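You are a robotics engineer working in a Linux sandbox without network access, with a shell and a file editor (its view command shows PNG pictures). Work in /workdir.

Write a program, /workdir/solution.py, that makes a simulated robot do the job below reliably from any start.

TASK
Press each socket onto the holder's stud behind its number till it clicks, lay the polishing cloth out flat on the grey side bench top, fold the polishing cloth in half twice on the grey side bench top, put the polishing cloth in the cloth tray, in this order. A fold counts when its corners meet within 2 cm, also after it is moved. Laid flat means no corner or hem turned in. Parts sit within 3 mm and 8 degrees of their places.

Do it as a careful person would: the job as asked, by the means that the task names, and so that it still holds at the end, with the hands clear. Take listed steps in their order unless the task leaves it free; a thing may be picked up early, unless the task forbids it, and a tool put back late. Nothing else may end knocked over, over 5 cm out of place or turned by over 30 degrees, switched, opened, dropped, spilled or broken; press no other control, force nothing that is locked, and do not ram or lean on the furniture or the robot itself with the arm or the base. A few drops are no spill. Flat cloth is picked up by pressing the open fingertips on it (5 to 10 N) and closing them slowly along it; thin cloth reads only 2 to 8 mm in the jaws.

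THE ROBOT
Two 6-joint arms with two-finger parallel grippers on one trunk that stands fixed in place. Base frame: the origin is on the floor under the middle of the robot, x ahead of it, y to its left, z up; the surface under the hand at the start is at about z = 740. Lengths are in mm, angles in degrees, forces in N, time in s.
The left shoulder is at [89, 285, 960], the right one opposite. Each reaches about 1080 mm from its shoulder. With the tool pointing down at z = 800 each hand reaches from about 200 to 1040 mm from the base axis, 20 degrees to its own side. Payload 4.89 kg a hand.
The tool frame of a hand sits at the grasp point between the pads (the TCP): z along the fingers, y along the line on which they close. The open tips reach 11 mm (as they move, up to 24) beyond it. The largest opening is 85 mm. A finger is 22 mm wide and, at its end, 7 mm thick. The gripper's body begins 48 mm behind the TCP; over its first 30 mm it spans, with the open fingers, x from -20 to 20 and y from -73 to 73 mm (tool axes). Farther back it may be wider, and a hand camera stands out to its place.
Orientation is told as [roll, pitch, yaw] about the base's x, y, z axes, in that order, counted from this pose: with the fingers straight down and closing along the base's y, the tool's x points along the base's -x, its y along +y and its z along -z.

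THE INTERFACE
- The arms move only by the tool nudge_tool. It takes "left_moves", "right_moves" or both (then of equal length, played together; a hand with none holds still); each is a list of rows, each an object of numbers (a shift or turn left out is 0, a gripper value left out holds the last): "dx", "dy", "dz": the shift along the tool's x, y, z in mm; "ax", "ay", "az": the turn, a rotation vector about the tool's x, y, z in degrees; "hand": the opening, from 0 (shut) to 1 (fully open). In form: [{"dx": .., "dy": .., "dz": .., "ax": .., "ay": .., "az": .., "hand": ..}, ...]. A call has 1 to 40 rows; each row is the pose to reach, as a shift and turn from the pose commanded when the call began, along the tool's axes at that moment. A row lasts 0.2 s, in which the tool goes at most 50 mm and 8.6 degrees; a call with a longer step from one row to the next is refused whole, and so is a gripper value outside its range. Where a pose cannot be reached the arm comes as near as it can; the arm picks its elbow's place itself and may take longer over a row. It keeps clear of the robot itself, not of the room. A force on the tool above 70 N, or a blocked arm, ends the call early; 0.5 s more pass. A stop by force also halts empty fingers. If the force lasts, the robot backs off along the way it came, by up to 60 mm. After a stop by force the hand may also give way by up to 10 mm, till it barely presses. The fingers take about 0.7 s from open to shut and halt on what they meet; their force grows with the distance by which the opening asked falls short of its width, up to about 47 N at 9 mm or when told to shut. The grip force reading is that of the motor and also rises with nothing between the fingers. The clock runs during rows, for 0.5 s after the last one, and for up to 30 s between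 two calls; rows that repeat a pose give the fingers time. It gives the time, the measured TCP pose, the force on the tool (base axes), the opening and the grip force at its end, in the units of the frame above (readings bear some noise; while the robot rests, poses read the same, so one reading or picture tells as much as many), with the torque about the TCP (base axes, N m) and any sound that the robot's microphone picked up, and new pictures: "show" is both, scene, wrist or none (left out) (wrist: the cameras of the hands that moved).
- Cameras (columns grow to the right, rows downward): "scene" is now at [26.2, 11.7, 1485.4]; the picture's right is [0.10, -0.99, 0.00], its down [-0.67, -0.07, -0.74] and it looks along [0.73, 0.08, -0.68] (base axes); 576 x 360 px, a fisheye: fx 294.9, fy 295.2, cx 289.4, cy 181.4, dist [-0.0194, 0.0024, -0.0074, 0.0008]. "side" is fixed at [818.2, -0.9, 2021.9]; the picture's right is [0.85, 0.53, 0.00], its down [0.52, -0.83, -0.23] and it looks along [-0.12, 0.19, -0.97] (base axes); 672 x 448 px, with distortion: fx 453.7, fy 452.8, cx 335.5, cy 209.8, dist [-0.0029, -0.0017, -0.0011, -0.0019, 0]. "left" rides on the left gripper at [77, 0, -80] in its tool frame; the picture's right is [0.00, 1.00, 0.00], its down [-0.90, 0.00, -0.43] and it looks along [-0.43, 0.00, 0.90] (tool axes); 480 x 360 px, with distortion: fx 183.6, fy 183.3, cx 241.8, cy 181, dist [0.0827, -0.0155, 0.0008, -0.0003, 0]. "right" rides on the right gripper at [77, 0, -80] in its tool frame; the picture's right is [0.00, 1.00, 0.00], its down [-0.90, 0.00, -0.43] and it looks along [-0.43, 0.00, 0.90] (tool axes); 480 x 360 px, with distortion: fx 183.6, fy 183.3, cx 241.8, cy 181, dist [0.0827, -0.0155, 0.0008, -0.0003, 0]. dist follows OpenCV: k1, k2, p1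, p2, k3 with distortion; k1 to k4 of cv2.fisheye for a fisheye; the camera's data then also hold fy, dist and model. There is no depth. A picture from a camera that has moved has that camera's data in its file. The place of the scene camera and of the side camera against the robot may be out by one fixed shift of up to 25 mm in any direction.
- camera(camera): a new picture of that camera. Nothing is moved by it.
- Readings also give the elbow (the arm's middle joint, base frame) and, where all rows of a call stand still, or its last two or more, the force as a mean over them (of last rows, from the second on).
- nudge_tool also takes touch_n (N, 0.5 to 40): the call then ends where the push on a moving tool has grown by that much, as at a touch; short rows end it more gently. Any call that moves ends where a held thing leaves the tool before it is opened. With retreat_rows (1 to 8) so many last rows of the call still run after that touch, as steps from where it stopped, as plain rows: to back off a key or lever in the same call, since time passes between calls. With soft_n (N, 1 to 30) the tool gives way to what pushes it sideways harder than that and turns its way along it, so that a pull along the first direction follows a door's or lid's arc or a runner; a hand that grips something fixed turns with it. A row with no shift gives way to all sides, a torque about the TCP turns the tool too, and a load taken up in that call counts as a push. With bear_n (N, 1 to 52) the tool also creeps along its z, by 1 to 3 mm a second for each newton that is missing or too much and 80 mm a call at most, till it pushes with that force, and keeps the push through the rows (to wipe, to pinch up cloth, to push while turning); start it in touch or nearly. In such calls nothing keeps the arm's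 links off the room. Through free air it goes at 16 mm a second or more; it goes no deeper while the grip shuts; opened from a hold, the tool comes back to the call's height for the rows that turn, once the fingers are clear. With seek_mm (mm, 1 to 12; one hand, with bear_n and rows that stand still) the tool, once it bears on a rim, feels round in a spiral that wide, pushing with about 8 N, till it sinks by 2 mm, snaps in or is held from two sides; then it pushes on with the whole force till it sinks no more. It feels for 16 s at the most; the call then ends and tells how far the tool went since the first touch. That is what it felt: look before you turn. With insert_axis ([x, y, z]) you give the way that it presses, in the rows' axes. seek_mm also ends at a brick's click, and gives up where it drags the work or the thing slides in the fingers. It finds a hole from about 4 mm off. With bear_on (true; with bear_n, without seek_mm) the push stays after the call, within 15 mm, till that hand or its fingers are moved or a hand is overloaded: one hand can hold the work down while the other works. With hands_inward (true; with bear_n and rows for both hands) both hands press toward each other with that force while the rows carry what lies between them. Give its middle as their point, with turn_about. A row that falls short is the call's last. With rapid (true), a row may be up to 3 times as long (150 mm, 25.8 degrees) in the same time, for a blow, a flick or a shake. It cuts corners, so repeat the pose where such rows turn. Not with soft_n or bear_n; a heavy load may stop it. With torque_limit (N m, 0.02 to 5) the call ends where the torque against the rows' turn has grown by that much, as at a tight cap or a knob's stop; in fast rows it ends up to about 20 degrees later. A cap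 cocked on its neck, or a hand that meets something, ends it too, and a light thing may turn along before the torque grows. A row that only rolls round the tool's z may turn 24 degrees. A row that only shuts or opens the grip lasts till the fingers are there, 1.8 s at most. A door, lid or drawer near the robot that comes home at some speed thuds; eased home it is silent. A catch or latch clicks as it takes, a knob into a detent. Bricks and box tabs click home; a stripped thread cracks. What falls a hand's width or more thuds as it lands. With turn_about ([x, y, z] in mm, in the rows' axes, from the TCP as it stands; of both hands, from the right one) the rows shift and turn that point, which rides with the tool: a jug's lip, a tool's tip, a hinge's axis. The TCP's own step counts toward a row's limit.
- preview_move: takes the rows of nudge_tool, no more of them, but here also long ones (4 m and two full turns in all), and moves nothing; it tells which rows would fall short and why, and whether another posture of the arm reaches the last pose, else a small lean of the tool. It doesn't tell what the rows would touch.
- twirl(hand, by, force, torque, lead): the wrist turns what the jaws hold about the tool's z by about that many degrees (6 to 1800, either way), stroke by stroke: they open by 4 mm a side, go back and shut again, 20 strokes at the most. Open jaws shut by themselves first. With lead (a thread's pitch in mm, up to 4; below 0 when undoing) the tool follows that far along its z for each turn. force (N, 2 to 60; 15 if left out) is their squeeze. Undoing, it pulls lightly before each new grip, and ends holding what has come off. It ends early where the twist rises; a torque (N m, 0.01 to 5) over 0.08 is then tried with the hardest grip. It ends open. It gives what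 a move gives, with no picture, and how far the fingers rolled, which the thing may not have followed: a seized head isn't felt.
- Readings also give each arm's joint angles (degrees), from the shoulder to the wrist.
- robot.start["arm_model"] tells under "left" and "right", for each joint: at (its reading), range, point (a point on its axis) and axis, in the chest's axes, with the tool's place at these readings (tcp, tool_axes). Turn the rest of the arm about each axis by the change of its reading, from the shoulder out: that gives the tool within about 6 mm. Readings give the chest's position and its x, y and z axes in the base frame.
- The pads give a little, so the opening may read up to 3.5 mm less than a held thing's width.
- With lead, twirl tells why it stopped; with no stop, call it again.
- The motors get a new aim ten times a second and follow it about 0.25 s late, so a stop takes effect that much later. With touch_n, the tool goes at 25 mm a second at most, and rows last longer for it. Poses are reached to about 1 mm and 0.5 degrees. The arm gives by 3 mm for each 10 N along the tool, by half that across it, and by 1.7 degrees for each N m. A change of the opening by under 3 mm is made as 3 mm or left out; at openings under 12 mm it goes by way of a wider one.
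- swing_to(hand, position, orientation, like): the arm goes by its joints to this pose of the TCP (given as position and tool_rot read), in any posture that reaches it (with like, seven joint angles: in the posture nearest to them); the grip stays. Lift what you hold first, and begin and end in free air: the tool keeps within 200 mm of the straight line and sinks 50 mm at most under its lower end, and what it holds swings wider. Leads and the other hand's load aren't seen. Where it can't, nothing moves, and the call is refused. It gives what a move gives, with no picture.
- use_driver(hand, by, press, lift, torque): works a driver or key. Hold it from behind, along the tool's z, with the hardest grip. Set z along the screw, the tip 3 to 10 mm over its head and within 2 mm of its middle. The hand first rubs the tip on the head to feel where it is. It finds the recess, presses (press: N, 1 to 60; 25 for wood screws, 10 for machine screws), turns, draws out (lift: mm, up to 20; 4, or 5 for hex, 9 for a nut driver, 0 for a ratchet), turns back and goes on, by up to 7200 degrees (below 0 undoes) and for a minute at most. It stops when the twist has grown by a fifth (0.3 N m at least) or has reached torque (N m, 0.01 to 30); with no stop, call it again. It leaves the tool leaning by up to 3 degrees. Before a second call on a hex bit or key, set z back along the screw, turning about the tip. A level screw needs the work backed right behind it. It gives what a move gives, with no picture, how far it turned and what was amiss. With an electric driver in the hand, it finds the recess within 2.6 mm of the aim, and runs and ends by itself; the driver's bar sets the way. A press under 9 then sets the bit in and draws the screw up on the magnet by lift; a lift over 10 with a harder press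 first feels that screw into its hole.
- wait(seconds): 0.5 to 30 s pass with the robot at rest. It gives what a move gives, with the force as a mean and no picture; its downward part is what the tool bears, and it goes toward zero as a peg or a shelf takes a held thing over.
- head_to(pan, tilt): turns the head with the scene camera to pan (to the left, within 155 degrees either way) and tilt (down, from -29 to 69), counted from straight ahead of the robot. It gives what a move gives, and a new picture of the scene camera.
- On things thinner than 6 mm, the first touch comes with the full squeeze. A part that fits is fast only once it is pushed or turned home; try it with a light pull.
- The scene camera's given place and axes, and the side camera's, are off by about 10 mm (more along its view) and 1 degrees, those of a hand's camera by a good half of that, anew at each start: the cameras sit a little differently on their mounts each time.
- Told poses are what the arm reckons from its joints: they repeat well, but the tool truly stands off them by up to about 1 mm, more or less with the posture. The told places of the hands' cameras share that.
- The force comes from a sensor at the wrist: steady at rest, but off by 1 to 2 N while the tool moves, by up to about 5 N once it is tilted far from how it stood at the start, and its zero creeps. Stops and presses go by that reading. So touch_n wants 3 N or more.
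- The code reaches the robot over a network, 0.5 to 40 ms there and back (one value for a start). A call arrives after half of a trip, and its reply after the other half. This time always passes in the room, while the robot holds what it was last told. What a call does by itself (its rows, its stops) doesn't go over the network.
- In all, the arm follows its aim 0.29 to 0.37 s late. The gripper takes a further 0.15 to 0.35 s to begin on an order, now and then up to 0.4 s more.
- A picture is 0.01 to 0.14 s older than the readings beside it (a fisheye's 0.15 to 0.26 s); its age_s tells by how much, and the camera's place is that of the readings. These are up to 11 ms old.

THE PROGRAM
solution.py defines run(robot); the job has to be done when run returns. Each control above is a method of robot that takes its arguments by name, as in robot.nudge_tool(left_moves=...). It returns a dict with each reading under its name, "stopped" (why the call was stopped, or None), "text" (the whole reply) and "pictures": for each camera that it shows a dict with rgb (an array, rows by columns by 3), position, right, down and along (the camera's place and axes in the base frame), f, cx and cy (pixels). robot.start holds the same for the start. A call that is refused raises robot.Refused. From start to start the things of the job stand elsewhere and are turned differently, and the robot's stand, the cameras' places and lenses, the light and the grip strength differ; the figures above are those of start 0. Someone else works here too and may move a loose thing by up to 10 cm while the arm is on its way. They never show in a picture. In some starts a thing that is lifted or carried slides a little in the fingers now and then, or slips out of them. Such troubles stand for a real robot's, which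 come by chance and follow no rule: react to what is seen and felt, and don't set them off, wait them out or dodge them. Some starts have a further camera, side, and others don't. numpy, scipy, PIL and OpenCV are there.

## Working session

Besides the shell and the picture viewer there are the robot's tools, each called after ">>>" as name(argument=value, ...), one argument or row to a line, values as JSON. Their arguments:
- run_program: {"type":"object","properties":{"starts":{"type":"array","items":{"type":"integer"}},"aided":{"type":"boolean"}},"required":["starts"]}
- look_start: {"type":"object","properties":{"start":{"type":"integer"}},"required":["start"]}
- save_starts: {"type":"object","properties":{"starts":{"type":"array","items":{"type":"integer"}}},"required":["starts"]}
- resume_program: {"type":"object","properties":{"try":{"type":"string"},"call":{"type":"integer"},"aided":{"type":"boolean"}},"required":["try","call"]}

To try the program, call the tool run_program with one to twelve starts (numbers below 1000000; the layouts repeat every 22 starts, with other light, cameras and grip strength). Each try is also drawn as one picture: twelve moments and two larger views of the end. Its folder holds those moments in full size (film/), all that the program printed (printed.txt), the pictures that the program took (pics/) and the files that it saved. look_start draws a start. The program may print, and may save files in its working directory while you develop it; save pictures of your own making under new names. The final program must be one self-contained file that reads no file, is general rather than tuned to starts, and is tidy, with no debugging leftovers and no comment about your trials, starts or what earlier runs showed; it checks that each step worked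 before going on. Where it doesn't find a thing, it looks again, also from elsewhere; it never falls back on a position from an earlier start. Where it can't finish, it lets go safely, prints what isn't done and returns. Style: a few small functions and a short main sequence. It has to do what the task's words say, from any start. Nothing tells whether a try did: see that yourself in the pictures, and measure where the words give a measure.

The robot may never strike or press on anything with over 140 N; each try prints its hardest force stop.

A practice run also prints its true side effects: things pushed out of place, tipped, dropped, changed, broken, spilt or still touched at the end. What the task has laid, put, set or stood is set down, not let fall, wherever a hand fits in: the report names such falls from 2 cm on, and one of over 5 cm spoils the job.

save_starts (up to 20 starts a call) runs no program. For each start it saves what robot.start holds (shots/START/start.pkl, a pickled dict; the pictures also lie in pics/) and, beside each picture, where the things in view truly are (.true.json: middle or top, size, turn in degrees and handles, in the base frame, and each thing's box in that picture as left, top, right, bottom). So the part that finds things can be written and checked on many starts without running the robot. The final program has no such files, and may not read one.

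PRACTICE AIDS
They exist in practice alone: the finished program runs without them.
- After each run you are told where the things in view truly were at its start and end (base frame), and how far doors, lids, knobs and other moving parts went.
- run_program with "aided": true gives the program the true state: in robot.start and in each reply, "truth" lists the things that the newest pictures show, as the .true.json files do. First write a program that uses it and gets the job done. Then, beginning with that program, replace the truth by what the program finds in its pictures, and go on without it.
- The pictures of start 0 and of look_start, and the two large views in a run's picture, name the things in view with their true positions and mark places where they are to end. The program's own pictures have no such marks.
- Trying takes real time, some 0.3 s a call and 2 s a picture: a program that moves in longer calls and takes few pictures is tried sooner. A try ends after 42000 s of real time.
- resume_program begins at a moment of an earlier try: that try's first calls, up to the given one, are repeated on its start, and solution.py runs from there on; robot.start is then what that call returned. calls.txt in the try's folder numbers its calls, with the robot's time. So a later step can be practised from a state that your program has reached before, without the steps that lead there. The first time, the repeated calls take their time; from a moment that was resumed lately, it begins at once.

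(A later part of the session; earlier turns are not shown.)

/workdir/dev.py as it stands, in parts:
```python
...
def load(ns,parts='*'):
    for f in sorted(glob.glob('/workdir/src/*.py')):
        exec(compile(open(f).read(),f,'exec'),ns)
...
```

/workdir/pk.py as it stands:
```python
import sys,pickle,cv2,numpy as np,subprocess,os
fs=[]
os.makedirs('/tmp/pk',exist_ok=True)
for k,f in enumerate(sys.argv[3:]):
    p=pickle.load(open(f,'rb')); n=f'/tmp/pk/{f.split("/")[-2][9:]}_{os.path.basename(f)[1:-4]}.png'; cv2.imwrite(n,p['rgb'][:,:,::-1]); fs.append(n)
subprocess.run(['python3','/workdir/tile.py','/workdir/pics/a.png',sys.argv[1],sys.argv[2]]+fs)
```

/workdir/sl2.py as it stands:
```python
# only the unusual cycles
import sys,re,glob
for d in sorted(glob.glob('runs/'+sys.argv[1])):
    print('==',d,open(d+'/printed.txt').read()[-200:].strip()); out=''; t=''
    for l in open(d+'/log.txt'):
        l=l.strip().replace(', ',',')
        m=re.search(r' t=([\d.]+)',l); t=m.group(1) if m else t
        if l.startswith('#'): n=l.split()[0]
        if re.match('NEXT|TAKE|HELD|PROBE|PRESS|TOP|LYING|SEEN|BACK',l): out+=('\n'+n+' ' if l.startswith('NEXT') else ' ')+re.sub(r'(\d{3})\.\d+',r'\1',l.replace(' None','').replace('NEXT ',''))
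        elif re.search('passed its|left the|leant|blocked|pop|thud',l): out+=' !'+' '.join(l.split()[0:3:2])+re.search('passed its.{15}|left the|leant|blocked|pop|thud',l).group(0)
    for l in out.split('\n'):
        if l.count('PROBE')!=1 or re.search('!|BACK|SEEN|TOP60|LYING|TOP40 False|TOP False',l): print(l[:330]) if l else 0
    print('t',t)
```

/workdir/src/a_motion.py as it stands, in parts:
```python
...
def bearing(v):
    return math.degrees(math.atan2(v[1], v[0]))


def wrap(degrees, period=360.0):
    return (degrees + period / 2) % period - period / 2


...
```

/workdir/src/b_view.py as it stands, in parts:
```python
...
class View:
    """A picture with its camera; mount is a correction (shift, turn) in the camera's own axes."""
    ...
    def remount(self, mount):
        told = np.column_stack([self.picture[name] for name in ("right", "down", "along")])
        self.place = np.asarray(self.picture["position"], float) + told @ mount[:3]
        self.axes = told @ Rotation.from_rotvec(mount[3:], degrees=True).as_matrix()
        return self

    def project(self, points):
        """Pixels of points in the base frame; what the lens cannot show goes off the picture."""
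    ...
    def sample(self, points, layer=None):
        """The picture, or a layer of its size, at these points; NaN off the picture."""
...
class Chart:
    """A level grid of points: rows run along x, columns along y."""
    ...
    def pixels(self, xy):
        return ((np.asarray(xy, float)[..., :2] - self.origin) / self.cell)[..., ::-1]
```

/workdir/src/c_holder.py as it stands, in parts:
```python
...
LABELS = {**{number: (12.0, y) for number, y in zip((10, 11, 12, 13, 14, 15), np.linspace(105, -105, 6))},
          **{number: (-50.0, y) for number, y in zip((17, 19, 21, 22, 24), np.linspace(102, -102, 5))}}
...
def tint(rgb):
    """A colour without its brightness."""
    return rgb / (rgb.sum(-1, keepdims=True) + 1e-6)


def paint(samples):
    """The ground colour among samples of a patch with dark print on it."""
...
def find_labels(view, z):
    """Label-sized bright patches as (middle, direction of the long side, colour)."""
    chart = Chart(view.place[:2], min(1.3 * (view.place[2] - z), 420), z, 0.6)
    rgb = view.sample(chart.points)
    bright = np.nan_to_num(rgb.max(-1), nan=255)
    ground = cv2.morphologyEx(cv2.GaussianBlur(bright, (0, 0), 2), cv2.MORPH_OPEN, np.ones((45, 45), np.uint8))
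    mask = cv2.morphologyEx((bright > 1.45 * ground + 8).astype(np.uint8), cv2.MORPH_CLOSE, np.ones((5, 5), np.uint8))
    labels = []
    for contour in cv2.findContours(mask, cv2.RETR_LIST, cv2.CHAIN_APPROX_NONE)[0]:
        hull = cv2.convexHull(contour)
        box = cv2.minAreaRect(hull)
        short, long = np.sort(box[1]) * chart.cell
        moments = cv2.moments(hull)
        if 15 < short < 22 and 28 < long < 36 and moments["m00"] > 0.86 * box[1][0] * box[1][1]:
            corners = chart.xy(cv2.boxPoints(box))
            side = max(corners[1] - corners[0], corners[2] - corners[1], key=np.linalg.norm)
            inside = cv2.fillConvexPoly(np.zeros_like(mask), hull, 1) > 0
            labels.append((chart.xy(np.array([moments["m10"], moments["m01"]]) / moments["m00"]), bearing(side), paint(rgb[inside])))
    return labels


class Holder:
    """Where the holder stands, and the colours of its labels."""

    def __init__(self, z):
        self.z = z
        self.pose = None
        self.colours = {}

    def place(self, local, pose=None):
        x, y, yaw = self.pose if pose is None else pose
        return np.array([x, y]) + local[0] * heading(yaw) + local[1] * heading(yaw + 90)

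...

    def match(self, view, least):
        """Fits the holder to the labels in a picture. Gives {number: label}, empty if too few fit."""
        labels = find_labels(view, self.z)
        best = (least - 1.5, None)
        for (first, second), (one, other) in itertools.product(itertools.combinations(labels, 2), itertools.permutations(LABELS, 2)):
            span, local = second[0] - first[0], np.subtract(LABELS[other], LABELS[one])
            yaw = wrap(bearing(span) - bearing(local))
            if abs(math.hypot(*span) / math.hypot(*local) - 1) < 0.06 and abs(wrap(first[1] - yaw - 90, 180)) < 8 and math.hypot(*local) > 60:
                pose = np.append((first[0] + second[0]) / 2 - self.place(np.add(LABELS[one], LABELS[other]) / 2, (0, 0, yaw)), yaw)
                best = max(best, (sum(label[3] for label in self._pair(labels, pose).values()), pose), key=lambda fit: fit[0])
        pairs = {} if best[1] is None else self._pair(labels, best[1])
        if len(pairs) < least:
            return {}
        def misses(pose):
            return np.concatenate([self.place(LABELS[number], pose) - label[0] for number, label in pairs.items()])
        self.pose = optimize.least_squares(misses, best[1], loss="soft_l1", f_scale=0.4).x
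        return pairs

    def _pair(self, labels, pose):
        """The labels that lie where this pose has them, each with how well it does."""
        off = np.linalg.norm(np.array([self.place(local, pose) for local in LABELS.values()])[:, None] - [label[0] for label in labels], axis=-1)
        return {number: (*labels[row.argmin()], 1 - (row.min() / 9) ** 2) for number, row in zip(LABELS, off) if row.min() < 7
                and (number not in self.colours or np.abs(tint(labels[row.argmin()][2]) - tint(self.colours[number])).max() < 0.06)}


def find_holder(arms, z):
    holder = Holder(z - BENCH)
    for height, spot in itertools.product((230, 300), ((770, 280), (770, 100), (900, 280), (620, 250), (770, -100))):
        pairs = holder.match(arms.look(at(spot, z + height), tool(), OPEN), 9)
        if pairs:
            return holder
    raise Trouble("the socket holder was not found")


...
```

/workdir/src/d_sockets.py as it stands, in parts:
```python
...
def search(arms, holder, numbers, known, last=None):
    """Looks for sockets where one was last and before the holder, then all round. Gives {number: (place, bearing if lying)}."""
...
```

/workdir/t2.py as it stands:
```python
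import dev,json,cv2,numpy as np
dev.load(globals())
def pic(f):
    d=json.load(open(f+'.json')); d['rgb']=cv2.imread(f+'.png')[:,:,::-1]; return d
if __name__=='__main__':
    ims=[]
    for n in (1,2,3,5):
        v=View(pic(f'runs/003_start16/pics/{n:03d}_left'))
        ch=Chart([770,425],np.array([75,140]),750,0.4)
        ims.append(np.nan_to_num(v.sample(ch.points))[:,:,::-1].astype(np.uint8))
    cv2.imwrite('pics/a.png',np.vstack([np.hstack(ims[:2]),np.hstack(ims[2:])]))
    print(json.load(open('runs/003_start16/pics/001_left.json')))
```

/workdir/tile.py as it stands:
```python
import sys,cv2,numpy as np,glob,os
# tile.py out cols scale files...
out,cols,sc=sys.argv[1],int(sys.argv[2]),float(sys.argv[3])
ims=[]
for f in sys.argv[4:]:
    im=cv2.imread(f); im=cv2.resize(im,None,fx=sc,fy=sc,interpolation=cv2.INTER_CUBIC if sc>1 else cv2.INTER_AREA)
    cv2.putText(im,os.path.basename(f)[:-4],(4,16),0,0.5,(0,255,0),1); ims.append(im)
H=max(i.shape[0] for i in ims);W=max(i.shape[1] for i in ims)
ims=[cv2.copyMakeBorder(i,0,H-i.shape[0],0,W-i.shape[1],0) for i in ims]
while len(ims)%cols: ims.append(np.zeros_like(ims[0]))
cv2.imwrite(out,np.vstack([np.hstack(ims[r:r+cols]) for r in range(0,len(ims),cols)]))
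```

>>> run_program(
  starts=[1,3,5,7,9,16],
)

```text
start 1: the program ran to its end; ended at 1407 s after 809 calls; force stops 1, the hardest at 70 N; side effects: none; picture: runs/014_start1/film.png
truly, at the start (base frame, mm): ten millimetre socket middle [670.0, 499.0, 763.0], turned -90.0 degrees; eleven millimetre socket middle [730.0, 475.0, 763.0], turned -53.0 degrees; twelve millimetre socket middle [670.0, 353.0, 763.0], turned -16.0 degrees; thirteen millimetre socket middle [748.0, 382.0, 755.0], turned 107.0 degrees; fourteen millimetre socket middle [730.0, 572.0, 763.0], turned 58.0 degrees; fifteen millimetre socket middle [670.0, 402.0, 763.0], turned 95.0 degrees; seventeen millimetre socket middle [730.0, 426.0, 763.0], turned 132.0 degrees; nineteen millimetre socket middle [670.0, 450.0, 763.0], turned 169.0 degrees; twenty-one millimetre socket middle [730.0, 523.0, 763.0], turned -154.0 degrees; twenty-two millimetre socket middle [670.0, 547.0, 763.0], turned -117.0 degrees; twenty-four millimetre socket middle [730.0, 329.0, 763.0], turned -80.0 degrees; polishing cloth middle [800.0, 58.0, 760.0], its own corners [[809.0, 188.0, 741.0], [790.0, 68.0, 741.0], [742.0, -65.0, 741.0], [789.0, -46.0, 752.0]], 20% lying open; grey side bench top top [913.0, 145.0, 740.0], turned -90.0 degrees; cloth tray inside top [772.0, -231.0, 744.0], turned -77.0 degrees; cloth tray middle [772.0, -231.0, 757.0], turned -77.0 degrees; draining pan middle [700.0, 450.0, 746.0], turned -90.0 degrees
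truly, at the end (base frame, mm): ten millimetre socket middle [914.0, 530.0, 771.0], turned -91.0 degrees; eleven millimetre socket middle [913.0, 488.0, 771.0], turned -56.0 degrees; twelve millimetre socket middle [916.0, 447.0, 775.0], turned -7.0 degrees; thirteen millimetre socket middle [912.0, 404.0, 771.0], turned -80.0 degrees; fourteen millimetre socket middle [912.0, 362.0, 771.0], turned 55.0 degrees; fifteen millimetre socket middle [911.0, 320.0, 771.0], turned 95.0 degrees; seventeen millimetre socket middle [852.0, 528.0, 771.0], turned 117.0 degrees; nineteen millimetre socket middle [851.0, 477.0, 771.0], turned 167.0 degrees; twenty-one millimetre socket middle [851.0, 426.0, 771.0], turned -155.0 degrees; twenty-two millimetre socket middle [850.0, 375.0, 771.0], turned -120.0 degrees; twenty-four millimetre socket middle [849.0, 324.0, 771.0], turned -80.0 degrees; polishing cloth middle [802.0, 56.0, 759.0], its own corners [[808.0, 189.0, 741.0], [790.0, 68.0, 741.0], [742.0, -65.0, 741.0], [785.0, -49.0, 753.0]], 20% lying open; grey side bench top top [913.0, 145.0, 740.0], turned -90.0 degrees; cloth tray inside top [772.0, -231.0, 744.0], turned -77.0 degrees; socket holder middle [873.0, 426.0, 751.0], turned -91.0 degrees; draining pan middle [696.0, 449.0, 746.0], turned -91.0 degrees
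[12]

start 3: the program ran to its end; ended at 361 s after 261 calls; force stops 0; side effects: none; picture: runs/014_start3/film.png
truly, at the start (base frame, mm): ten millimetre socket middle [620.0, 399.0, 763.0], turned -90.0 degrees; eleven millimetre socket middle [680.0, 375.0, 763.0], turned -53.0 degrees; twelve millimetre socket middle [620.0, 253.0, 763.0], turned -16.0 degrees; thirteen millimetre socket middle [680.0, 278.0, 763.0], turned 21.0 degrees; fourteen millimetre socket middle [680.0, 472.0, 763.0], turned 58.0 degrees; fifteen millimetre socket middle [620.0, 302.0, 763.0], turned 95.0 degrees; seventeen millimetre socket middle [680.0, 326.0, 763.0], turned 132.0 degrees; nineteen millimetre socket middle [620.0, 350.0, 763.0], turned 169.0 degrees; twenty-one millimetre socket middle [680.0, 423.0, 763.0], turned -154.0 degrees; twenty-two millimetre socket middle [620.0, 447.0, 763.0], turned -117.0 degrees; twenty-four millimetre socket middle [680.0, 229.0, 763.0], turned -80.0 degrees; polishing cloth middle [750.0, -42.0, 760.0], its own corners [[759.0, 88.0, 741.0], [740.0, -32.0, 741.0], [692.0, -165.0, 741.0], [739.0, -146.0, 752.0]], 20% lying open; grey side bench top top [863.0, 45.0, 740.0], turned -90.0 degrees; cloth tray inside top [737.0, -315.0, 744.0], turned -102.0 degrees; draining pan middle [650.0, 350.0, 746.0], turned -90.0 degrees; cloth tray middle [737.0, -315.0, 757.0], turned -102.0 degrees
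truly, at the end (base frame, mm): ten millimetre socket middle [861.0, 430.0, 771.0], turned -90.0 degrees; eleven millimetre socket middle [861.0, 388.0, 771.0], turned -53.0 degrees; twelve millimetre socket middle [861.0, 345.0, 772.0], turned -15.0 degrees; thirteen millimetre socket middle [861.0, 304.0, 771.0], turned 20.0 degrees; fourteen millimetre socket middle [861.0, 262.0, 771.0], turned 58.0 degrees; fifteen millimetre socket middle [860.0, 220.0, 771.0], turned 97.0 degrees; seventeen millimetre socket middle [799.0, 427.0, 771.0], turned 132.0 degrees; nineteen millimetre socket middle [799.0, 376.0, 771.0], turned 169.0 degrees; twenty-one millimetre socket middle [799.0, 325.0, 771.0], turned -154.0 degrees; twenty-two millimetre socket middle [799.0, 274.0, 771.0], turned -120.0 degrees; twenty-four millimetre socket middle [798.0, 223.0, 771.0], turned -80.0 degrees; polishing cloth middle [750.0, -42.0, 760.0], its own corners [[759.0, 88.0, 741.0], [740.0, -32.0, 741.0], [692.0, -165.0, 741.0], [739.0, -146.0, 752.0]], 20% lying open; grey side bench top top [863.0, 45.0, 740.0], turned -90.0 degrees; cloth tray inside top [737.0, -315.0, 744.0], turned -102.0 degrees; socket holder middle [821.0, 325.0, 751.0], turned -90.0 degrees; draining pan middle [650.0, 350.0, 746.0], turned -90.0 degrees
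[]

start 5: the program crashed; ended at 30 s after 20 calls; force stops 0; side effects: none; picture: runs/014_start5/film.png
truly, at the start (base frame, mm): ten millimetre socket middle [670.0, 499.0, 763.0], turned -90.0 degrees; eleven millimetre socket middle [730.0, 475.0, 763.0], turned -53.0 degrees; twelve millimetre socket middle [670.0, 353.0, 763.0], turned -16.0 degrees; thirteen millimetre socket middle [730.0, 378.0, 763.0], turned 21.0 degrees; fourteen millimetre socket middle [730.0, 572.0, 763.0], turned 58.0 degrees; fifteen millimetre socket middle [670.0, 402.0, 763.0], turned 95.0 degrees; seventeen millimetre socket middle [730.0, 426.0, 763.0], turned 132.0 degrees; nineteen millimetre socket middle [670.0, 450.0, 763.0], turned 169.0 degrees; twenty-one millimetre socket middle [730.0, 523.0, 763.0], turned -154.0 degrees; twenty-two millimetre socket middle [670.0, 547.0, 763.0], turned -117.0 degrees; twenty-four millimetre socket middle [730.0, 329.0, 763.0], turned -80.0 degrees; polishing cloth middle [800.0, 58.0, 760.0], its own corners [[809.0, 188.0, 741.0], [790.0, 68.0, 741.0], [742.0, -65.0, 741.0], [789.0, -46.0, 752.0]], 20% lying open; grey side bench top top [913.0, 145.0, 740.0], turned -90.0 degrees; cloth tray inside top [765.0, -205.0, 744.0], turned -98.0 degrees; cloth tray middle [765.0, -205.0, 757.0], turned -98.0 degrees; draining pan middle [700.0, 450.0, 746.0], turned -90.0 degrees
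truly, at the end (base frame, mm): ten millimetre socket middle [670.0, 499.0, 763.0], turned -90.0 degrees; eleven millimetre socket middle [730.0, 475.0, 763.0], turned -53.0 degrees; twelve millimetre socket middle [670.0, 353.0, 763.0], turned -16.0 degrees; thirteen millimetre socket middle [730.0, 378.0, 763.0], turned 21.0 degrees; fourteen millimetre socket middle [730.0, 572.0, 763.0], turned 58.0 degrees; fifteen millimetre socket middle [670.0, 402.0, 763.0], turned 95.0 degrees; seventeen millimetre socket middle [730.0, 426.0, 763.0], turned 132.0 degrees; nineteen millimetre socket middle [670.0, 450.0, 763.0], turned 169.0 degrees; twenty-one millimetre socket middle [730.0, 523.0, 763.0], turned -154.0 degrees; twenty-two millimetre socket middle [670.0, 547.0, 763.0], turned -117.0 degrees; twenty-four millimetre socket middle [730.0, 329.0, 763.0], turned -80.0 degrees; polishing cloth middle [800.0, 58.0, 760.0], its own corners [[809.0, 188.0, 741.0], [790.0, 68.0, 741.0], [742.0, -65.0, 741.0], [789.0, -46.0, 752.0]], 20% lying open; grey side bench top top [913.0, 145.0, 740.0], turned -90.0 degrees; cloth tray inside top [765.0, -205.0, 744.0], turned -98.0 degrees; socket holder middle [870.0, 425.0, 751.0], turned -90.0 degrees; draining pan middle [700.0, 450.0, 746.0], turned -90.0 degrees
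Traceback (most recent call last):
  File "solution.py", line 9, in run
    log('cal',calibrate(arms,holder),str(arms.mount.round(2).tolist()),holder.pose,str(holder.fit.fun.std()))
                                                                                       ^^^^^^^^^^
AttributeError: 'Holder' object has no attribute 'fit'

start 7: the program ran to its end; ended at 358 s after 260 calls; force stops 0; side effects: none; picture: runs/014_start7/film.png
truly, at the start (base frame, mm): ten millimetre socket middle [620.0, 449.0, 763.0], turned -90.0 degrees; eleven millimetre socket middle [680.0, 425.0, 763.0], turned -53.0 degrees; twelve millimetre socket middle [620.0, 303.0, 763.0], turned -16.0 degrees; thirteen millimetre socket middle [680.0, 328.0, 763.0], turned 21.0 degrees; fourteen millimetre socket middle [680.0, 522.0, 763.0], turned 58.0 degrees; fifteen millimetre socket middle [620.0, 352.0, 763.0], turned 95.0 degrees; seventeen millimetre socket middle [680.0, 376.0, 763.0], turned 132.0 degrees; nineteen millimetre socket middle [620.0, 400.0, 763.0], turned 169.0 degrees; twenty-one millimetre socket middle [680.0, 473.0, 763.0], turned -154.0 degrees; twenty-two millimetre socket middle [620.0, 497.0, 763.0], turned -117.0 degrees; twenty-four millimetre socket middle [680.0, 279.0, 763.0], turned -80.0 degrees; polishing cloth middle [750.0, 8.0, 760.0], its own corners [[759.0, 138.0, 741.0], [740.0, 18.0, 741.0], [692.0, -115.0, 741.0], [739.0, -96.0, 752.0]], 20% lying open; grey side bench top top [863.0, 95.0, 740.0], turned -90.0 degrees; cloth tray inside top [722.0, -279.0, 744.0], turned -103.0 degrees; cloth tray middle [722.0, -279.0, 757.0], turned -103.0 degrees; draining pan middle [650.0, 400.0, 746.0], turned -90.0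 degrees
truly, at the end (base frame, mm): ten millimetre socket middle [861.0, 480.0, 771.0], turned -89.0 degrees; eleven millimetre socket middle [861.0, 438.0, 771.0], turned -52.0 degrees; twelve millimetre socket middle [860.0, 396.0, 771.0], turned -15.0 degrees; thirteen millimetre socket middle [860.0, 354.0, 771.0], turned 21.0 degrees; fourteen millimetre socket middle [860.0, 312.0, 771.0], turned 58.0 degrees; fifteen millimetre socket middle [860.0, 270.0, 772.0], turned 96.0 degrees; seventeen millimetre socket middle [799.0, 477.0, 771.0], turned 132.0 degrees; nineteen millimetre socket middle [798.0, 426.0, 771.0], turned 169.0 degrees; twenty-one millimetre socket middle [798.0, 375.0, 771.0], turned -154.0 degrees; twenty-two millimetre socket middle [798.0, 324.0, 771.0], turned -117.0 degrees; twenty-four millimetre socket middle [798.0, 273.0, 771.0], turned -79.0 degrees; polishing cloth middle [750.0, 8.0, 760.0], its own corners [[759.0, 138.0, 741.0], [740.0, 18.0, 741.0], [692.0, -115.0, 741.0], [739.0, -96.0, 752.0]], 20% lying open; grey side bench top top [863.0, 95.0, 740.0], turned -90.0 degrees; cloth tray inside top [722.0, -279.0, 744.0], turned -103.0 degrees; socket holder middle [820.0, 375.0, 751.0], turned -90.0 degrees; draining pan middle [650.0, 400.0, 746.0], turned -90.0 degrees
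[]

start 9: the program crashed; ended at 29 s after 20 calls; force stops 0; side effects: none; picture: runs/014_start9/film.png
truly, at the start (base frame, mm): ten millimetre socket middle [620.0, 399.0, 763.0], turned -90.0 degrees; eleven millimetre socket middle [680.0, 375.0, 763.0], turned -53.0 degrees; twelve millimetre socket middle [620.0, 253.0, 763.0], turned -16.0 degrees; thirteen millimetre socket middle [680.0, 278.0, 763.0], turned 21.0 degrees; fourteen millimetre socket middle [680.0, 472.0, 763.0], turned 58.0 degrees; fifteen millimetre socket middle [620.0, 302.0, 763.0], turned 95.0 degrees; seventeen millimetre socket middle [680.0, 326.0, 763.0], turned 132.0 degrees; nineteen millimetre socket middle [620.0, 350.0, 763.0], turned 169.0 degrees; twenty-one millimetre socket middle [680.0, 423.0, 763.0], turned -154.0 degrees; twenty-two millimetre socket middle [620.0, 447.0, 763.0], turned -117.0 degrees; twenty-four millimetre socket middle [680.0, 229.0, 763.0], turned -80.0 degrees; polishing cloth middle [740.0, -29.0, 763.0], its own corners [[759.0, 88.0, 741.0], [738.0, -32.0, 741.0], [682.0, -153.0, 762.0], [704.0, 32.0, 745.0]], 22% lying open; grey side bench top top [863.0, 45.0, 740.0], turned -90.0 degrees; cloth tray inside top [712.0, -270.0, 744.0], turned -64.0 degrees; draining pan middle [650.0, 350.0, 746.0], turned -90.0 degrees; cloth tray middle [712.0, -270.0, 757.0], turned -64.0 degrees
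truly, at the end (base frame, mm): ten millimetre socket middle [620.0, 399.0, 763.0], turned -90.0 degrees; eleven millimetre socket middle [680.0, 375.0, 763.0], turned -53.0 degrees; twelve millimetre socket middle [620.0, 253.0, 763.0], turned -16.0 degrees; thirteen millimetre socket middle [680.0, 278.0, 763.0], turned 21.0 degrees; fourteen millimetre socket middle [680.0, 472.0, 763.0], turned 58.0 degrees; fifteen millimetre socket middle [620.0, 302.0, 763.0], turned 95.0 degrees; seventeen millimetre socket middle [680.0, 326.0, 763.0], turned 132.0 degrees; nineteen millimetre socket middle [620.0, 350.0, 763.0], turned 169.0 degrees; twenty-one millimetre socket middle [680.0, 423.0, 763.0], turned -154.0 degrees; twenty-two millimetre socket middle [620.0, 447.0, 763.0], turned -117.0 degrees; twenty-four millimetre socket middle [680.0, 229.0, 763.0], turned -80.0 degrees; polishing cloth middle [740.0, -29.0, 763.0], its own corners [[759.0, 88.0, 741.0], [738.0, -32.0, 741.0], [682.0, -153.0, 762.0], [704.0, 32.0, 745.0]], 22% lying open; grey side bench top top [863.0, 45.0, 740.0], turned -90.0 degrees; cloth tray inside top [712.0, -270.0, 744.0], turned -64.0 degrees; socket holder middle [820.0, 325.0, 751.0], turned -90.0 degrees; draining pan middle [650.0, 350.0, 746.0], turned -90.0 degrees
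Traceback (most recent call last):
  File "solution.py", line 9, in run
    log('cal',calibrate(arms,holder),str(arms.mount.round(2).tolist()),holder.pose,str(holder.fit.fun.std()))
                                                                                       ^^^^^^^^^^
AttributeError: 'Holder' object has no attribute 'fit'

start 16: the program ran to its end; ended at 531 s after 344 calls; force stops 0; side effects: none; picture: runs/014_start16/film.png
truly, at the start (base frame, mm): ten millimetre socket middle [570.0, 499.0, 763.0], turned -90.0 degrees; eleven millimetre socket middle [630.0, 475.0, 763.0], turned -53.0 degrees; twelve millimetre socket middle [570.0, 354.0, 763.0], turned -16.0 degrees; thirteen millimetre socket middle [630.0, 378.0, 763.0], turned 21.0 degrees; fourteen millimetre socket middle [630.0, 572.0, 763.0], turned 58.0 degrees; fifteen millimetre socket middle [570.0, 402.0, 763.0], turned 95.0 degrees; seventeen millimetre socket middle [630.0, 426.0, 763.0], turned 132.0 degrees; nineteen millimetre socket middle [560.0, 446.0, 757.0], turned -75.0 degrees; twenty-one millimetre socket middle [630.0, 523.0, 763.0], turned -154.0 degrees; twenty-two millimetre socket middle [570.0, 548.0, 763.0], turned -117.0 degrees; twenty-four millimetre socket middle [630.0, 329.0, 763.0], turned -80.0 degrees; polishing cloth middle [698.0, 61.0, 762.0], its own corners [[709.0, 188.0, 741.0], [690.0, 68.0, 741.0], [638.0, -51.0, 749.0], [656.0, -25.0, 756.0]], 18% lying open; grey side bench top top [813.0, 145.0, 740.0], turned -90.0 degrees; cloth tray inside top [680.0, -194.0, 744.0], turned -110.0 degrees; draining pan middle [600.0, 450.0, 746.0], turned -90.0 degrees; socket holder middle [770.0, 425.0, 751.0], turned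 -90.0 degrees
truly, at the end (base frame, mm): ten millimetre socket middle [810.0, 530.0, 771.0], turned -90.0 degrees; eleven millimetre socket middle [811.0, 488.0, 771.0], turned -56.0 degrees; twelve millimetre socket middle [810.0, 446.0, 771.0], turned -15.0 degrees; thirteen millimetre socket middle [810.0, 404.0, 771.0], turned 21.0 degrees; fourteen millimetre socket middle [810.0, 362.0, 771.0], turned 57.0 degrees; fifteen millimetre socket middle [811.0, 320.0, 771.0], turned 96.0 degrees; seventeen millimetre socket middle [748.0, 527.0, 771.0], turned 132.0 degrees; nineteen millimetre socket middle [748.0, 476.0, 771.0], turned -57.0 degrees; twenty-one millimetre socket middle [748.0, 425.0, 771.0], turned -154.0 degrees; twenty-two millimetre socket middle [748.0, 374.0, 771.0], turned -117.0 degrees; twenty-four millimetre socket middle [748.0, 323.0, 771.0], turned -79.0 degrees; polishing cloth middle [698.0, 61.0, 762.0], its own corners [[709.0, 188.0, 741.0], [690.0, 68.0, 741.0], [638.0, -51.0, 749.0], [656.0, -25.0, 756.0]], 18% lying open; grey side bench top top [813.0, 145.0, 740.0], turned -90.0 degrees; cloth tray inside top [680.0, -194.0, 744.0], turned -110.0 degrees; socket holder middle [770.0, 425.0, 751.0], turned -90.0 degrees; draining pan middle [608.0, 451.0, 746.0], turned -91.0 degrees
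[]
```

```bash
cd /workdir; python sl2.py '014_start[137]' | cut -c1-300 | head -40;  python sl2.py '014_start16' | cut -c1-300; python pk.py 4 0.7 $(ls runs/014_start5/p*left.pkl | tail -4) $(ls runs/014_start9/p*left.pkl | tail -4)
```

```text
== runs/014_start1 [12]
 SEEN 13 0.0 SEEN 13 160 [749,378,755] 108
#49 14 [729,572,782] TAKE [729,572,782] [729,572,782] 97.0 98.5 0 HELD [0.1,0.1,0.0] 6 PROBE (0,0) [-0.7,-0.4,12.2] PROBE (0,1.8) [-1.1,3.0,15.0] PROBE (0,-1.8) [0.5,-1.4,12.4] PROBE (1.8,0) [1.1,-0.8,13.1] PROBE (-1.8,0) [-0.6,-0.0,12.2] PROBE (0,3.5) [-0.7,4.6,14.5] PROBE (0,-3.5) [0.3,-2.7,13.1] 
#90 10 [669,499,782] TAKE [669,499,782] [669,499,782] 99.3 99.0 0 HELD [0.1,0.1,0.1] 5 PROBE (0,0) [-0.3,-0.2,7.5] TOP True False 4.6 TOP40 True 0.0 !#111 press_topleft the
#111 15 [729,572,782] TAKE [736,577,778] [729,572,778] 0.0 98.9 30 SEEN 13 29.6 [667,542,782] SEEN 13 157 [747,379,755] 108
#127 12 [670,354,782] TAKE [669,354,782] [669,354,782] 97.9 96.6 0 !#136 carryleft the BACK 0.0 SEEN 13 22.8 [668,542,782] SEEN 13 161 [747,378,755] 108
#212 19 [668,451,782] TAKE [669,451,782] [669,451,782] 98.7 98.6 0 HELD [0.0,-0.2,0.0] 3 PROBE (0,0) [-0.3,0.6,10.4] PROBE (0,1.8) [0.2,1.3,11.4] PROBE (0,-1.8) [-0.1,-0.4,10.1] PROBE (1.8,0) [1.3,-0.3,11.5] PROBE (-1.8,0) [-0.5,-0.1,8.8] TOP True False 4.6 TOP40 True 0.1
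#262 14 [729,572,782] !#263 lookleant !#265 lookleant TAKE [729,572,782] [723,576,782] 49.1 17.9 90 !#267 lookleant SEEN 13 27.8 [841,373,790] SEEN 13 155 [746,379,755] 108
#299 12 [681,330,782] TAKE [681,330,782] [680,330,782] 99.3 98.7 0 HELD [-0.2,-0.1,-0.1] 0 PROBE (0,0) [-0.1,0.6,8.7] TOP True False 7.4 TOP40 False 3.1 !#320 press_toppassed its limit at 70 N  TOP60 False 3.1 [0.8,-0.5,6.4] SEEN 12 86.3 [919,450,790] SEEN 13 34.9 [843,375,790] SEEN 12 95.3 [747,379
#394 13 [747,378,755] 108 LYING 13 144 [744,384,755] 108 SEEN 12 18.6 [854,531,790] SEEN 13 43.2 [843,375,790] SEEN 12 96.1 [706,411,755] 174 SEEN 13 151 [705,412,755] 174 SEEN 12 63.4 [920,450,790] SEEN 12 122 [741,7.7,755] 258
#455 12 [741,7.7,755] 258 LYING 12 79.9 [816,-31.4,755] 306 SEEN 12 61.7 [755,-54.0,782] SEEN 13 35.9 [843,375,790] SEEN 12 97.8 [706,412,755] 174 SEEN 13 150 [705,410,755] 180 SEEN 12 66.6 [920,452,790] SEEN 12 113 [761,49.4,755] 78
#509 12 [761,49.4,755] 78 LYING 12 84.5 [780,-17.3,755] 216 SEEN 12 54.1 [787,100,782] SEEN 13 45.8 [843,375,790] SEEN 12 88.9 [800,133,755] 144 SEEN 13 141 [705,410,755] 180 SEEN 12 75.2 [919,451,790] SEEN 12 99.5 [751,25.7,755] 246
#563 13 [705,410,755] 180 LYING 13 132 [705,410,755] 174 SEEN 12 33.0 [837,520,790] SEEN 12 89.7 [775,131,755] 162 SEEN 12 68.7 [919,450,790] SEEN 12 106 [748,22.3,755] 246
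#645 12 [748,22.3,755] 246 LYING 12 80.0 [802,0.5,755] 300 SEEN 12 51.9 [788,101,782] SEEN 12 84.0 [831,112,755] 324 SEEN 12 61.8 [920,451,790] SEEN 12 101 [773,155,755] 54
#699 12 [773,155,755] 54 LYING 12 84.8 [789,111,755] 300 SEEN 12 45.8 [887,470,790] SEEN 12 95.4 [794,121,755] 288 SEEN 12 60.7 [921,451,790] SEEN 12 104 [786,61.1,755] 354
#753 12 [786,61.1,755] 354 LYING 12 100 [837,116,755] 132 SEEN 12 46.7 [787,100,782] SEEN 12 86.5 [789,118,755] 24 SEEN 12 61.3 [919,451,790] SEEN 12 99.2 [794,119,755] 294
t 1407.3
== runs/014_start3 []
t 361.1
== runs/014_start7 []
#112 12 [620,303,781] TAKE [620,303,781] [619,303,781] 98.1 98.1 0 HELD [-0.2,-0.5,-0.1] 5 PROBE (0,0) [-0.7,1.8,10.3] PROBE (0,1.8) [0.2,2.1,10.1] PROBE (0,-1.8) [0.4,-1.8,8.3] TOP True False 7.3 TOP40 True 0.1
t 358.0
== runs/014_start16 []
 SEEN 19 61.2 [567,537,782] SEEN 19 162 [558,444,757] 282
#28 11 [629,474,782] TAKE [629,474,782] [629,474,782] 99.3 99.4 0 HELD [0.7,-0.1,0.4] 6 PROBE (0,0) [-0.1,0.8,10.3] PROBE (0,1.8) [-0.2,1.1,10.4] PROBE (0,-1.8) [0.1,-0.5,10.4] PROBE (1.8,0) [1.0,-0.7,11.4] PROBE (-1.8,0) [-0.7,-0.0,10.1] PROBE (0,3.5) [-0.3,3.4,12.9] PROBE (0,-3.5) [0.2,-3.2,12.6] 
#279 19 [561,445,757] 282 LYING 19 152 [560,445,757] 282 SEEN 19 60.0 [737,418,790] SEEN 19 138 [602,411,757] 180
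#300 19 [602,411,757] 180 LYING 19 137 [598,408,757] 180
t 531.4
```

View /workdir/pics/a.png

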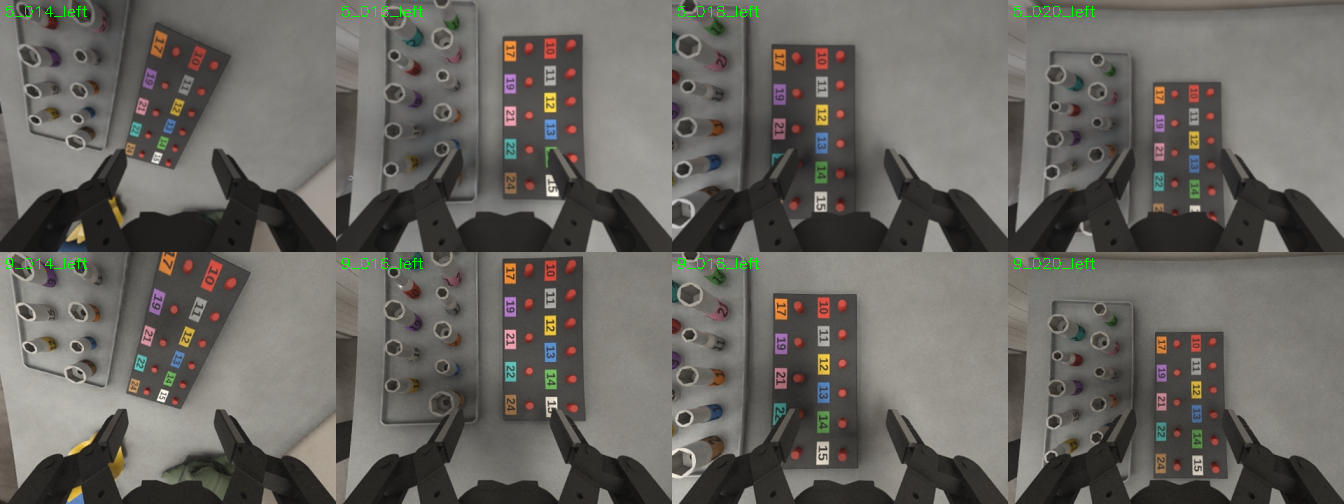

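```bash
cd /workdir; cat > t11.py <<'E'
from t6 import *
import sys
for d in sys.argv[1:]:
    L=open(d+'/log.txt').read(); z=float(re.search(r'\nz (\S+)',L).group(1))
    fs=sorted(glob.glob(d+'/p*left.pkl'))[:8]
    h=Holder(z); out=[]
    for f in fs:
        v=View(pickle.load(open(f,'rb'))); ls=find_labels(v,z); p=h.match(v,6)
        out.append(f'{len(ls)}/{len(p)}')
    print(d,z,out,h.pose)
E
python t11.py runs/014_start{5,9,1,3,7}; grep -n "#299\|NEXT 12" runs/014_start1/log.txt | head -3
```

```text
runs/014_start5 752.5 ['11/11', '11/7', '9/7', '8/0', '8/0', '6/0', '3/0', '7/0'] [872.89194562 470.35433688  -1.56960768]
runs/014_start9 752.2 ['11/11', '11/11', '11/11', '11/11', '10/10', '10/7', '5/0', '9/9'] [821.19591374 320.48966821  -0.84068222]
runs/014_start1 752.0 ['11/11', '11/11', '11/11', '11/11', '9/9', '10/10', '10/10', '11/11'] [ 8.68173718e+02  4.29688239e+02 -1.48687407e-01]
runs/014_start3 752.3 ['11/11', '11/11', '11/11', '10/10', '9/9', '10/10', '10/10', '11/11'] [ 8.26608576e+02  3.28902667e+02 -1.67077477e-01]
runs/014_start7 751.5 ['11/11', '11/11', '11/11', '11/10', '10/10', '10/10', '10/10', '11/11'] [8.20402530e+02 3.77921565e+02 2.76588822e-01]
162:NEXT 12 [670.1, 354.3, 782.0] None
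382:#299 nudge_ press_top t=482.0 (2s) L[909.7,363.2,869.4] r[0,28,-90] F[0.2,0.6,-0.7] g9.3/0 stops so far: 2
383:NEXT 12 [681.3, 330.7, 782.0] None
```

```bash
cd /workdir; cat > t12.py <<'E'
from t6 import *
import sys
ims=[]
for d,k in (('runs/014_start5',0),('runs/014_start5',1),('runs/014_start5',5),('runs/014_start5',6),('runs/014_start9',6)):
    z=752.3; f=sorted(glob.glob(d+'/p*left.pkl'))[k]; P=pickle.load(open(f,'rb')); v=View(P)
    print(k,P['f'],P['cx'],P['cy'],np.round(P['dist'],3),v.place.round(1))
    c=np.array([870,425]) if d[-1]=='5' else np.array([820,325])
    ch=Chart(c,np.array([100,150]),z,0.8); im=np.ascontiguousarray(np.nan_to_num(v.sample(ch.points))[:,:,::-1].astype(np.uint8))
    for m,a,col in find_labels(v,z): cv2.circle(im,tuple(ch.pixels(m).astype(int)),3,(0,255,0),-1)
    h=Holder(z); h.pose=np.array([*c,0])
    for l in LABELS.values(): cv2.circle(im,tuple(ch.pixels(h.place(l)).astype(int)),2,(0,0,255),-1)
    ims.append(im)
ims.append(ims[0]*0)
cv2.imwrite('pics/a.png',np.vstack([np.hstack(ims[:3]),np.hstack(ims[3:])]))
E
python t12.py
```

```text
0 183.6 241.8 181.0 [ 0.083 -0.016  0.001 -0.     0.   ] [ 693.8  280.6 1047.8]
1 183.6 241.8 181.0 [ 0.083 -0.016  0.001 -0.     0.   ] [790.6 416.9 980.2]
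5 183.6 241.8 181.0 [ 0.083 -0.016  0.001 -0.     0.   ] [812.8 400.1 936.9]
6 183.6 241.8 181.0 [ 0.083 -0.016  0.001 -0.     0.   ] [912.1 420.5 927.2]
6 183.6 241.8 181.0 [ 0.083 -0.016  0.001 -0.     0.   ] [860.1 309.3 928.8]
```

View /workdir/pics/a.png

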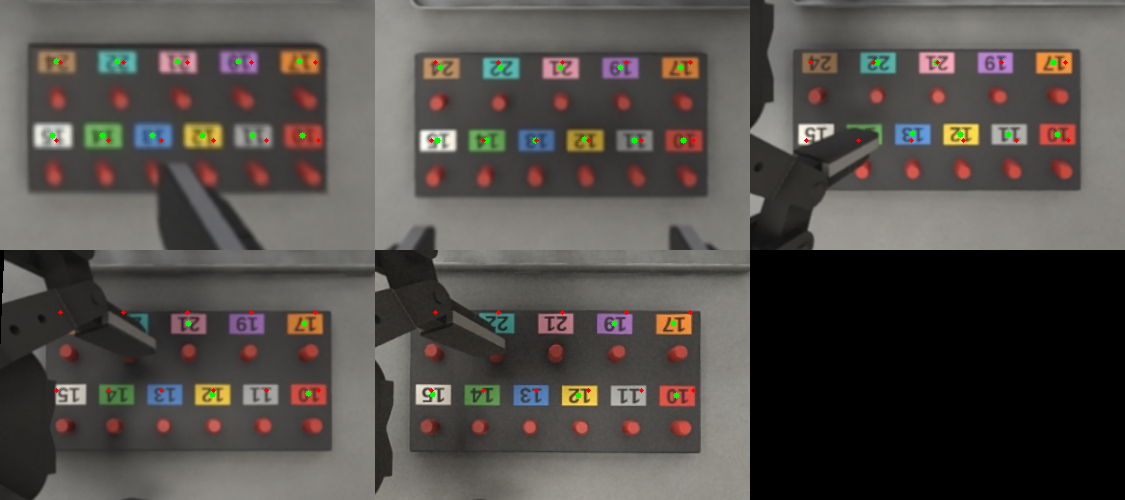

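```bash
cd /workdir; python - <<'E'
s=open('src/c_holder.py').read()
a=s.index('    mask = cv2.morphologyEx((bright > 1.45'); b=s.index('class Holder')
s=s[:a]+'''    labels = []
    for ratio in (1.45, 1.22):
        mask = cv2.morphologyEx((bright > ratio * ground + 8).astype(np.uint8), cv2.MORPH_CLOSE, np.ones((5, 5), np.uint8))
        for contour in cv2.findContours(mask, cv2.RETR_LIST, cv2.CHAIN_APPROX_NONE)[0]:
            hull = cv2.convexHull(contour)
            box = cv2.minAreaRect(hull)
            short, long = np.sort(box[1]) * chart.cell
            moments = cv2.moments(hull)
            if 15 < short < 23 and 27.5 < long < 37 and moments["m00"] > 0.86 * box[1][0] * box[1][1]:
                corners = chart.xy(cv2.boxPoints(box))
                middle = chart.xy(np.array([moments["m10"], moments["m01"]]) / moments["m00"])
                side = max(corners[1] - corners[0], corners[2] - corners[1], key=np.linalg.norm)
                if all(math.dist(middle, label[0]) > 8 for label in labels):
                    labels.append((middle, bearing(side), paint(rgb[cv2.fillConvexPoly(np.zeros_like(mask), hull, 1) > 0])))
    return labels


'''+s[b:]
a=s.index('    def match('); b=s.index('def find_holder')
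s=s[:a]+'''    def match(self, view, least):
        """Fits the holder to the labels in a picture. Gives {number: label}, empty if too few fit."""
        labels = find_labels(view, self.z)
        slack = 0.03 if self.colours else 0.12
        best = (0, None, {})
        for (first, second), (one, other) in itertools.product(itertools.combinations(labels, 2), itertools.permutations(LABELS, 2)):
            span, local = second[0] - first[0], np.subtract(LABELS[other], LABELS[one])
            yaw, scale = wrap(bearing(span) - bearing(local)), math.hypot(*span) / math.hypot(*local)
            if abs(scale - 1) < slack and abs(wrap(first[1] - yaw - 90, 180)) < 8 and math.hypot(*local) > 45:
                pose = np.append((first[0] + second[0]) / 2 - self.place(np.add(LABELS[one], LABELS[other]) * scale / 2, (0, 0, yaw)), yaw)
                pairs = self._pair(labels, pose, scale)
                best = max(best, (sum(label[3] for label in pairs.values()), pose, pairs), key=lambda fit: fit[0])
        _, pose, pairs = best
        if len(pairs) < least:
            return {}
        def misses(pose):
            return np.concatenate([self.place(LABELS[number], pose) - label[0] for number, label in pairs.items()])
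        self.pose = optimize.least_squares(misses, pose, loss="soft_l1", f_scale=0.4).x
        return pairs

    def _pair(self, labels, pose, scale):
        """The labels that lie where this pose has them, each with how well it does."""
        places = np.array([self.place(np.multiply(local, scale), pose) for local in LABELS.values()])
        off = np.linalg.norm(places[:, None] - [label[0] for label in labels], axis=-1)
        return {number: (*labels[row.argmin()], 1 - (row.min() / 7) ** 2) for number, row in zip(LABELS, off) if row.min() < 5
                and (number not in self.colours or np.abs(tint(labels[row.argmin()][2]) - tint(self.colours[number])).max() < 0.06)}


'''+s[b:]
open('src/c_holder.py','w').write(s)
E
cat > t11.py <<'E'
from t6 import *
import sys
for d in sys.argv[1:]:
    L=open(d+'/log.txt').read(); z=float(re.search(r'\nz (\S+)',L).group(1))
    fs=sorted(glob.glob(d+'/p*left.pkl'))[:8]
    h=Holder(z); out=[]; V=[]
    for f in fs:
        v=View(pickle.load(open(f,'rb'))); ls=find_labels(v,z); p=h.match(v,6)
        out.append(f'{len(ls)}/{len(p)}')
        if p: V.append((v,{k:v.project(at(l[0],z)[None])[0] for k,l in p.items()},v.picture['f'],v.picture['fy']))
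    print(d[5:],z,*out)
    for n in (9,10,11):
        def mis(x):
            x=np.append(x,np.zeros(11-n)); r=[]
            for v,px,f,fy in V:
                v.picture['f']=f*(1+x[9]/100); v.picture['fy']=fy*(1+x[9]/100)
                r.append((v.remount(x[:6]).project(np.array([at(h.place(LABELS[k],x[6:9]),z+x[10]) for k in px]))-list(px.values())).ravel())
            return np.concatenate(r)
        fit=optimize.least_squares(mis,np.r_[np.zeros(6),h.pose,np.zeros(n-9)]); print('   ',fit.x.round(1).tolist(),fit.fun.std().round(2))
E
python t11.py runs/014_start{5,9,1,3,7,16}
```

```text
014_start5 752.5 11/11 11/11 10/10 11/11 11/11 9/9 8/8 9/9
    [0.7, 1.6, -16.6, -0.1, -0.2, 0.1, 870.9, 423.8, -0.1] 0.17
    [0.8, 1.6, -16.0, -0.1, -0.2, 0.1, 870.9, 423.8, -0.1, -0.3] 0.17
    [0.9, 1.5, -15.0, -0.0, -0.2, 0.1, 871.0, 424.0, -0.1, -0.3, -1.1] 0.14
014_start9 752.2 11/11 11/11 11/11 11/11 11/10 10/10 9/9 11/11
    [-1.3, -5.5, -13.1, 0.0, -0.2, -0.3, 820.0, 324.4, 0.0] 0.18
    [-1.3, -5.5, -13.4, 0.0, -0.2, -0.3, 820.0, 324.4, 0.0, 0.2] 0.18
    [-1.2, -5.6, -12.9, 0.0, -0.2, -0.3, 820.1, 324.5, 0.0, 0.2, -0.7] 0.17
014_start1 752.0 11/11 11/11 11/11 11/11 9/9 10/10 10/10 11/11
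    [-0.6, 4.0, 3.2, -0.0, 0.6, -0.2, 869.9, 425.9, 0.0] 0.31
    [-1.2, 3.8, 0.4, -0.1, 0.8, -0.2, 869.8, 425.9, 0.1, 1.6] 0.26
    [-1.1, 3.7, 0.7, -0.1, 0.8, -0.2, 869.9, 426.0, 0.1, 1.6, -0.3] 0.26
014_start3 752.3 11/11 11/11 12/11 10/10 9/9 10/10 10/10 11/11
    [-6.1, 4.0, 8.8, -0.1, 0.2, -0.2, 820.4, 324.6, 0.0] 0.22
    [-6.1, 4.0, 8.9, -0.1, 0.2, -0.2, 820.4, 324.6, 0.0, -0.0] 0.22
    [-6.0, 3.8, 10.0, -0.0, 0.2, -0.2, 820.5, 324.8, 0.0, -0.1, -1.1] 0.2
014_start7 751.5 11/11 11/11 11/11 11/11 10/10 10/10 10/10 11/11
    [-4.5, 3.8, -9.0, 0.2, 0.8, 0.0, 819.6, 375.0, 0.2] 0.2
    [-4.7, 3.8, -9.9, 0.2, 0.8, 0.0, 819.6, 375.0, 0.2, 0.5] 0.19
    [-4.7, 3.9, -10.0, 0.2, 0.8, 0.0, 819.6, 375.0, 0.2, 0.5, 0.1] 0.19
014_start16 752.2 11/11 11/11 11/11 11/11 10/10 10/10 10/10 11/11
    [-1.3, -2.5, 1.7, 0.3, 0.5, 0.1, 770.1, 424.2, -0.0] 0.18
    [-1.2, -2.6, 2.2, 0.3, 0.5, 0.1, 770.1, 424.2, -0.0, -0.2] 0.18
    [-1.2, -2.6, 2.4, 0.3, 0.5, 0.1, 770.1, 424.2, -0.0, -0.2, -0.3] 0.18
```

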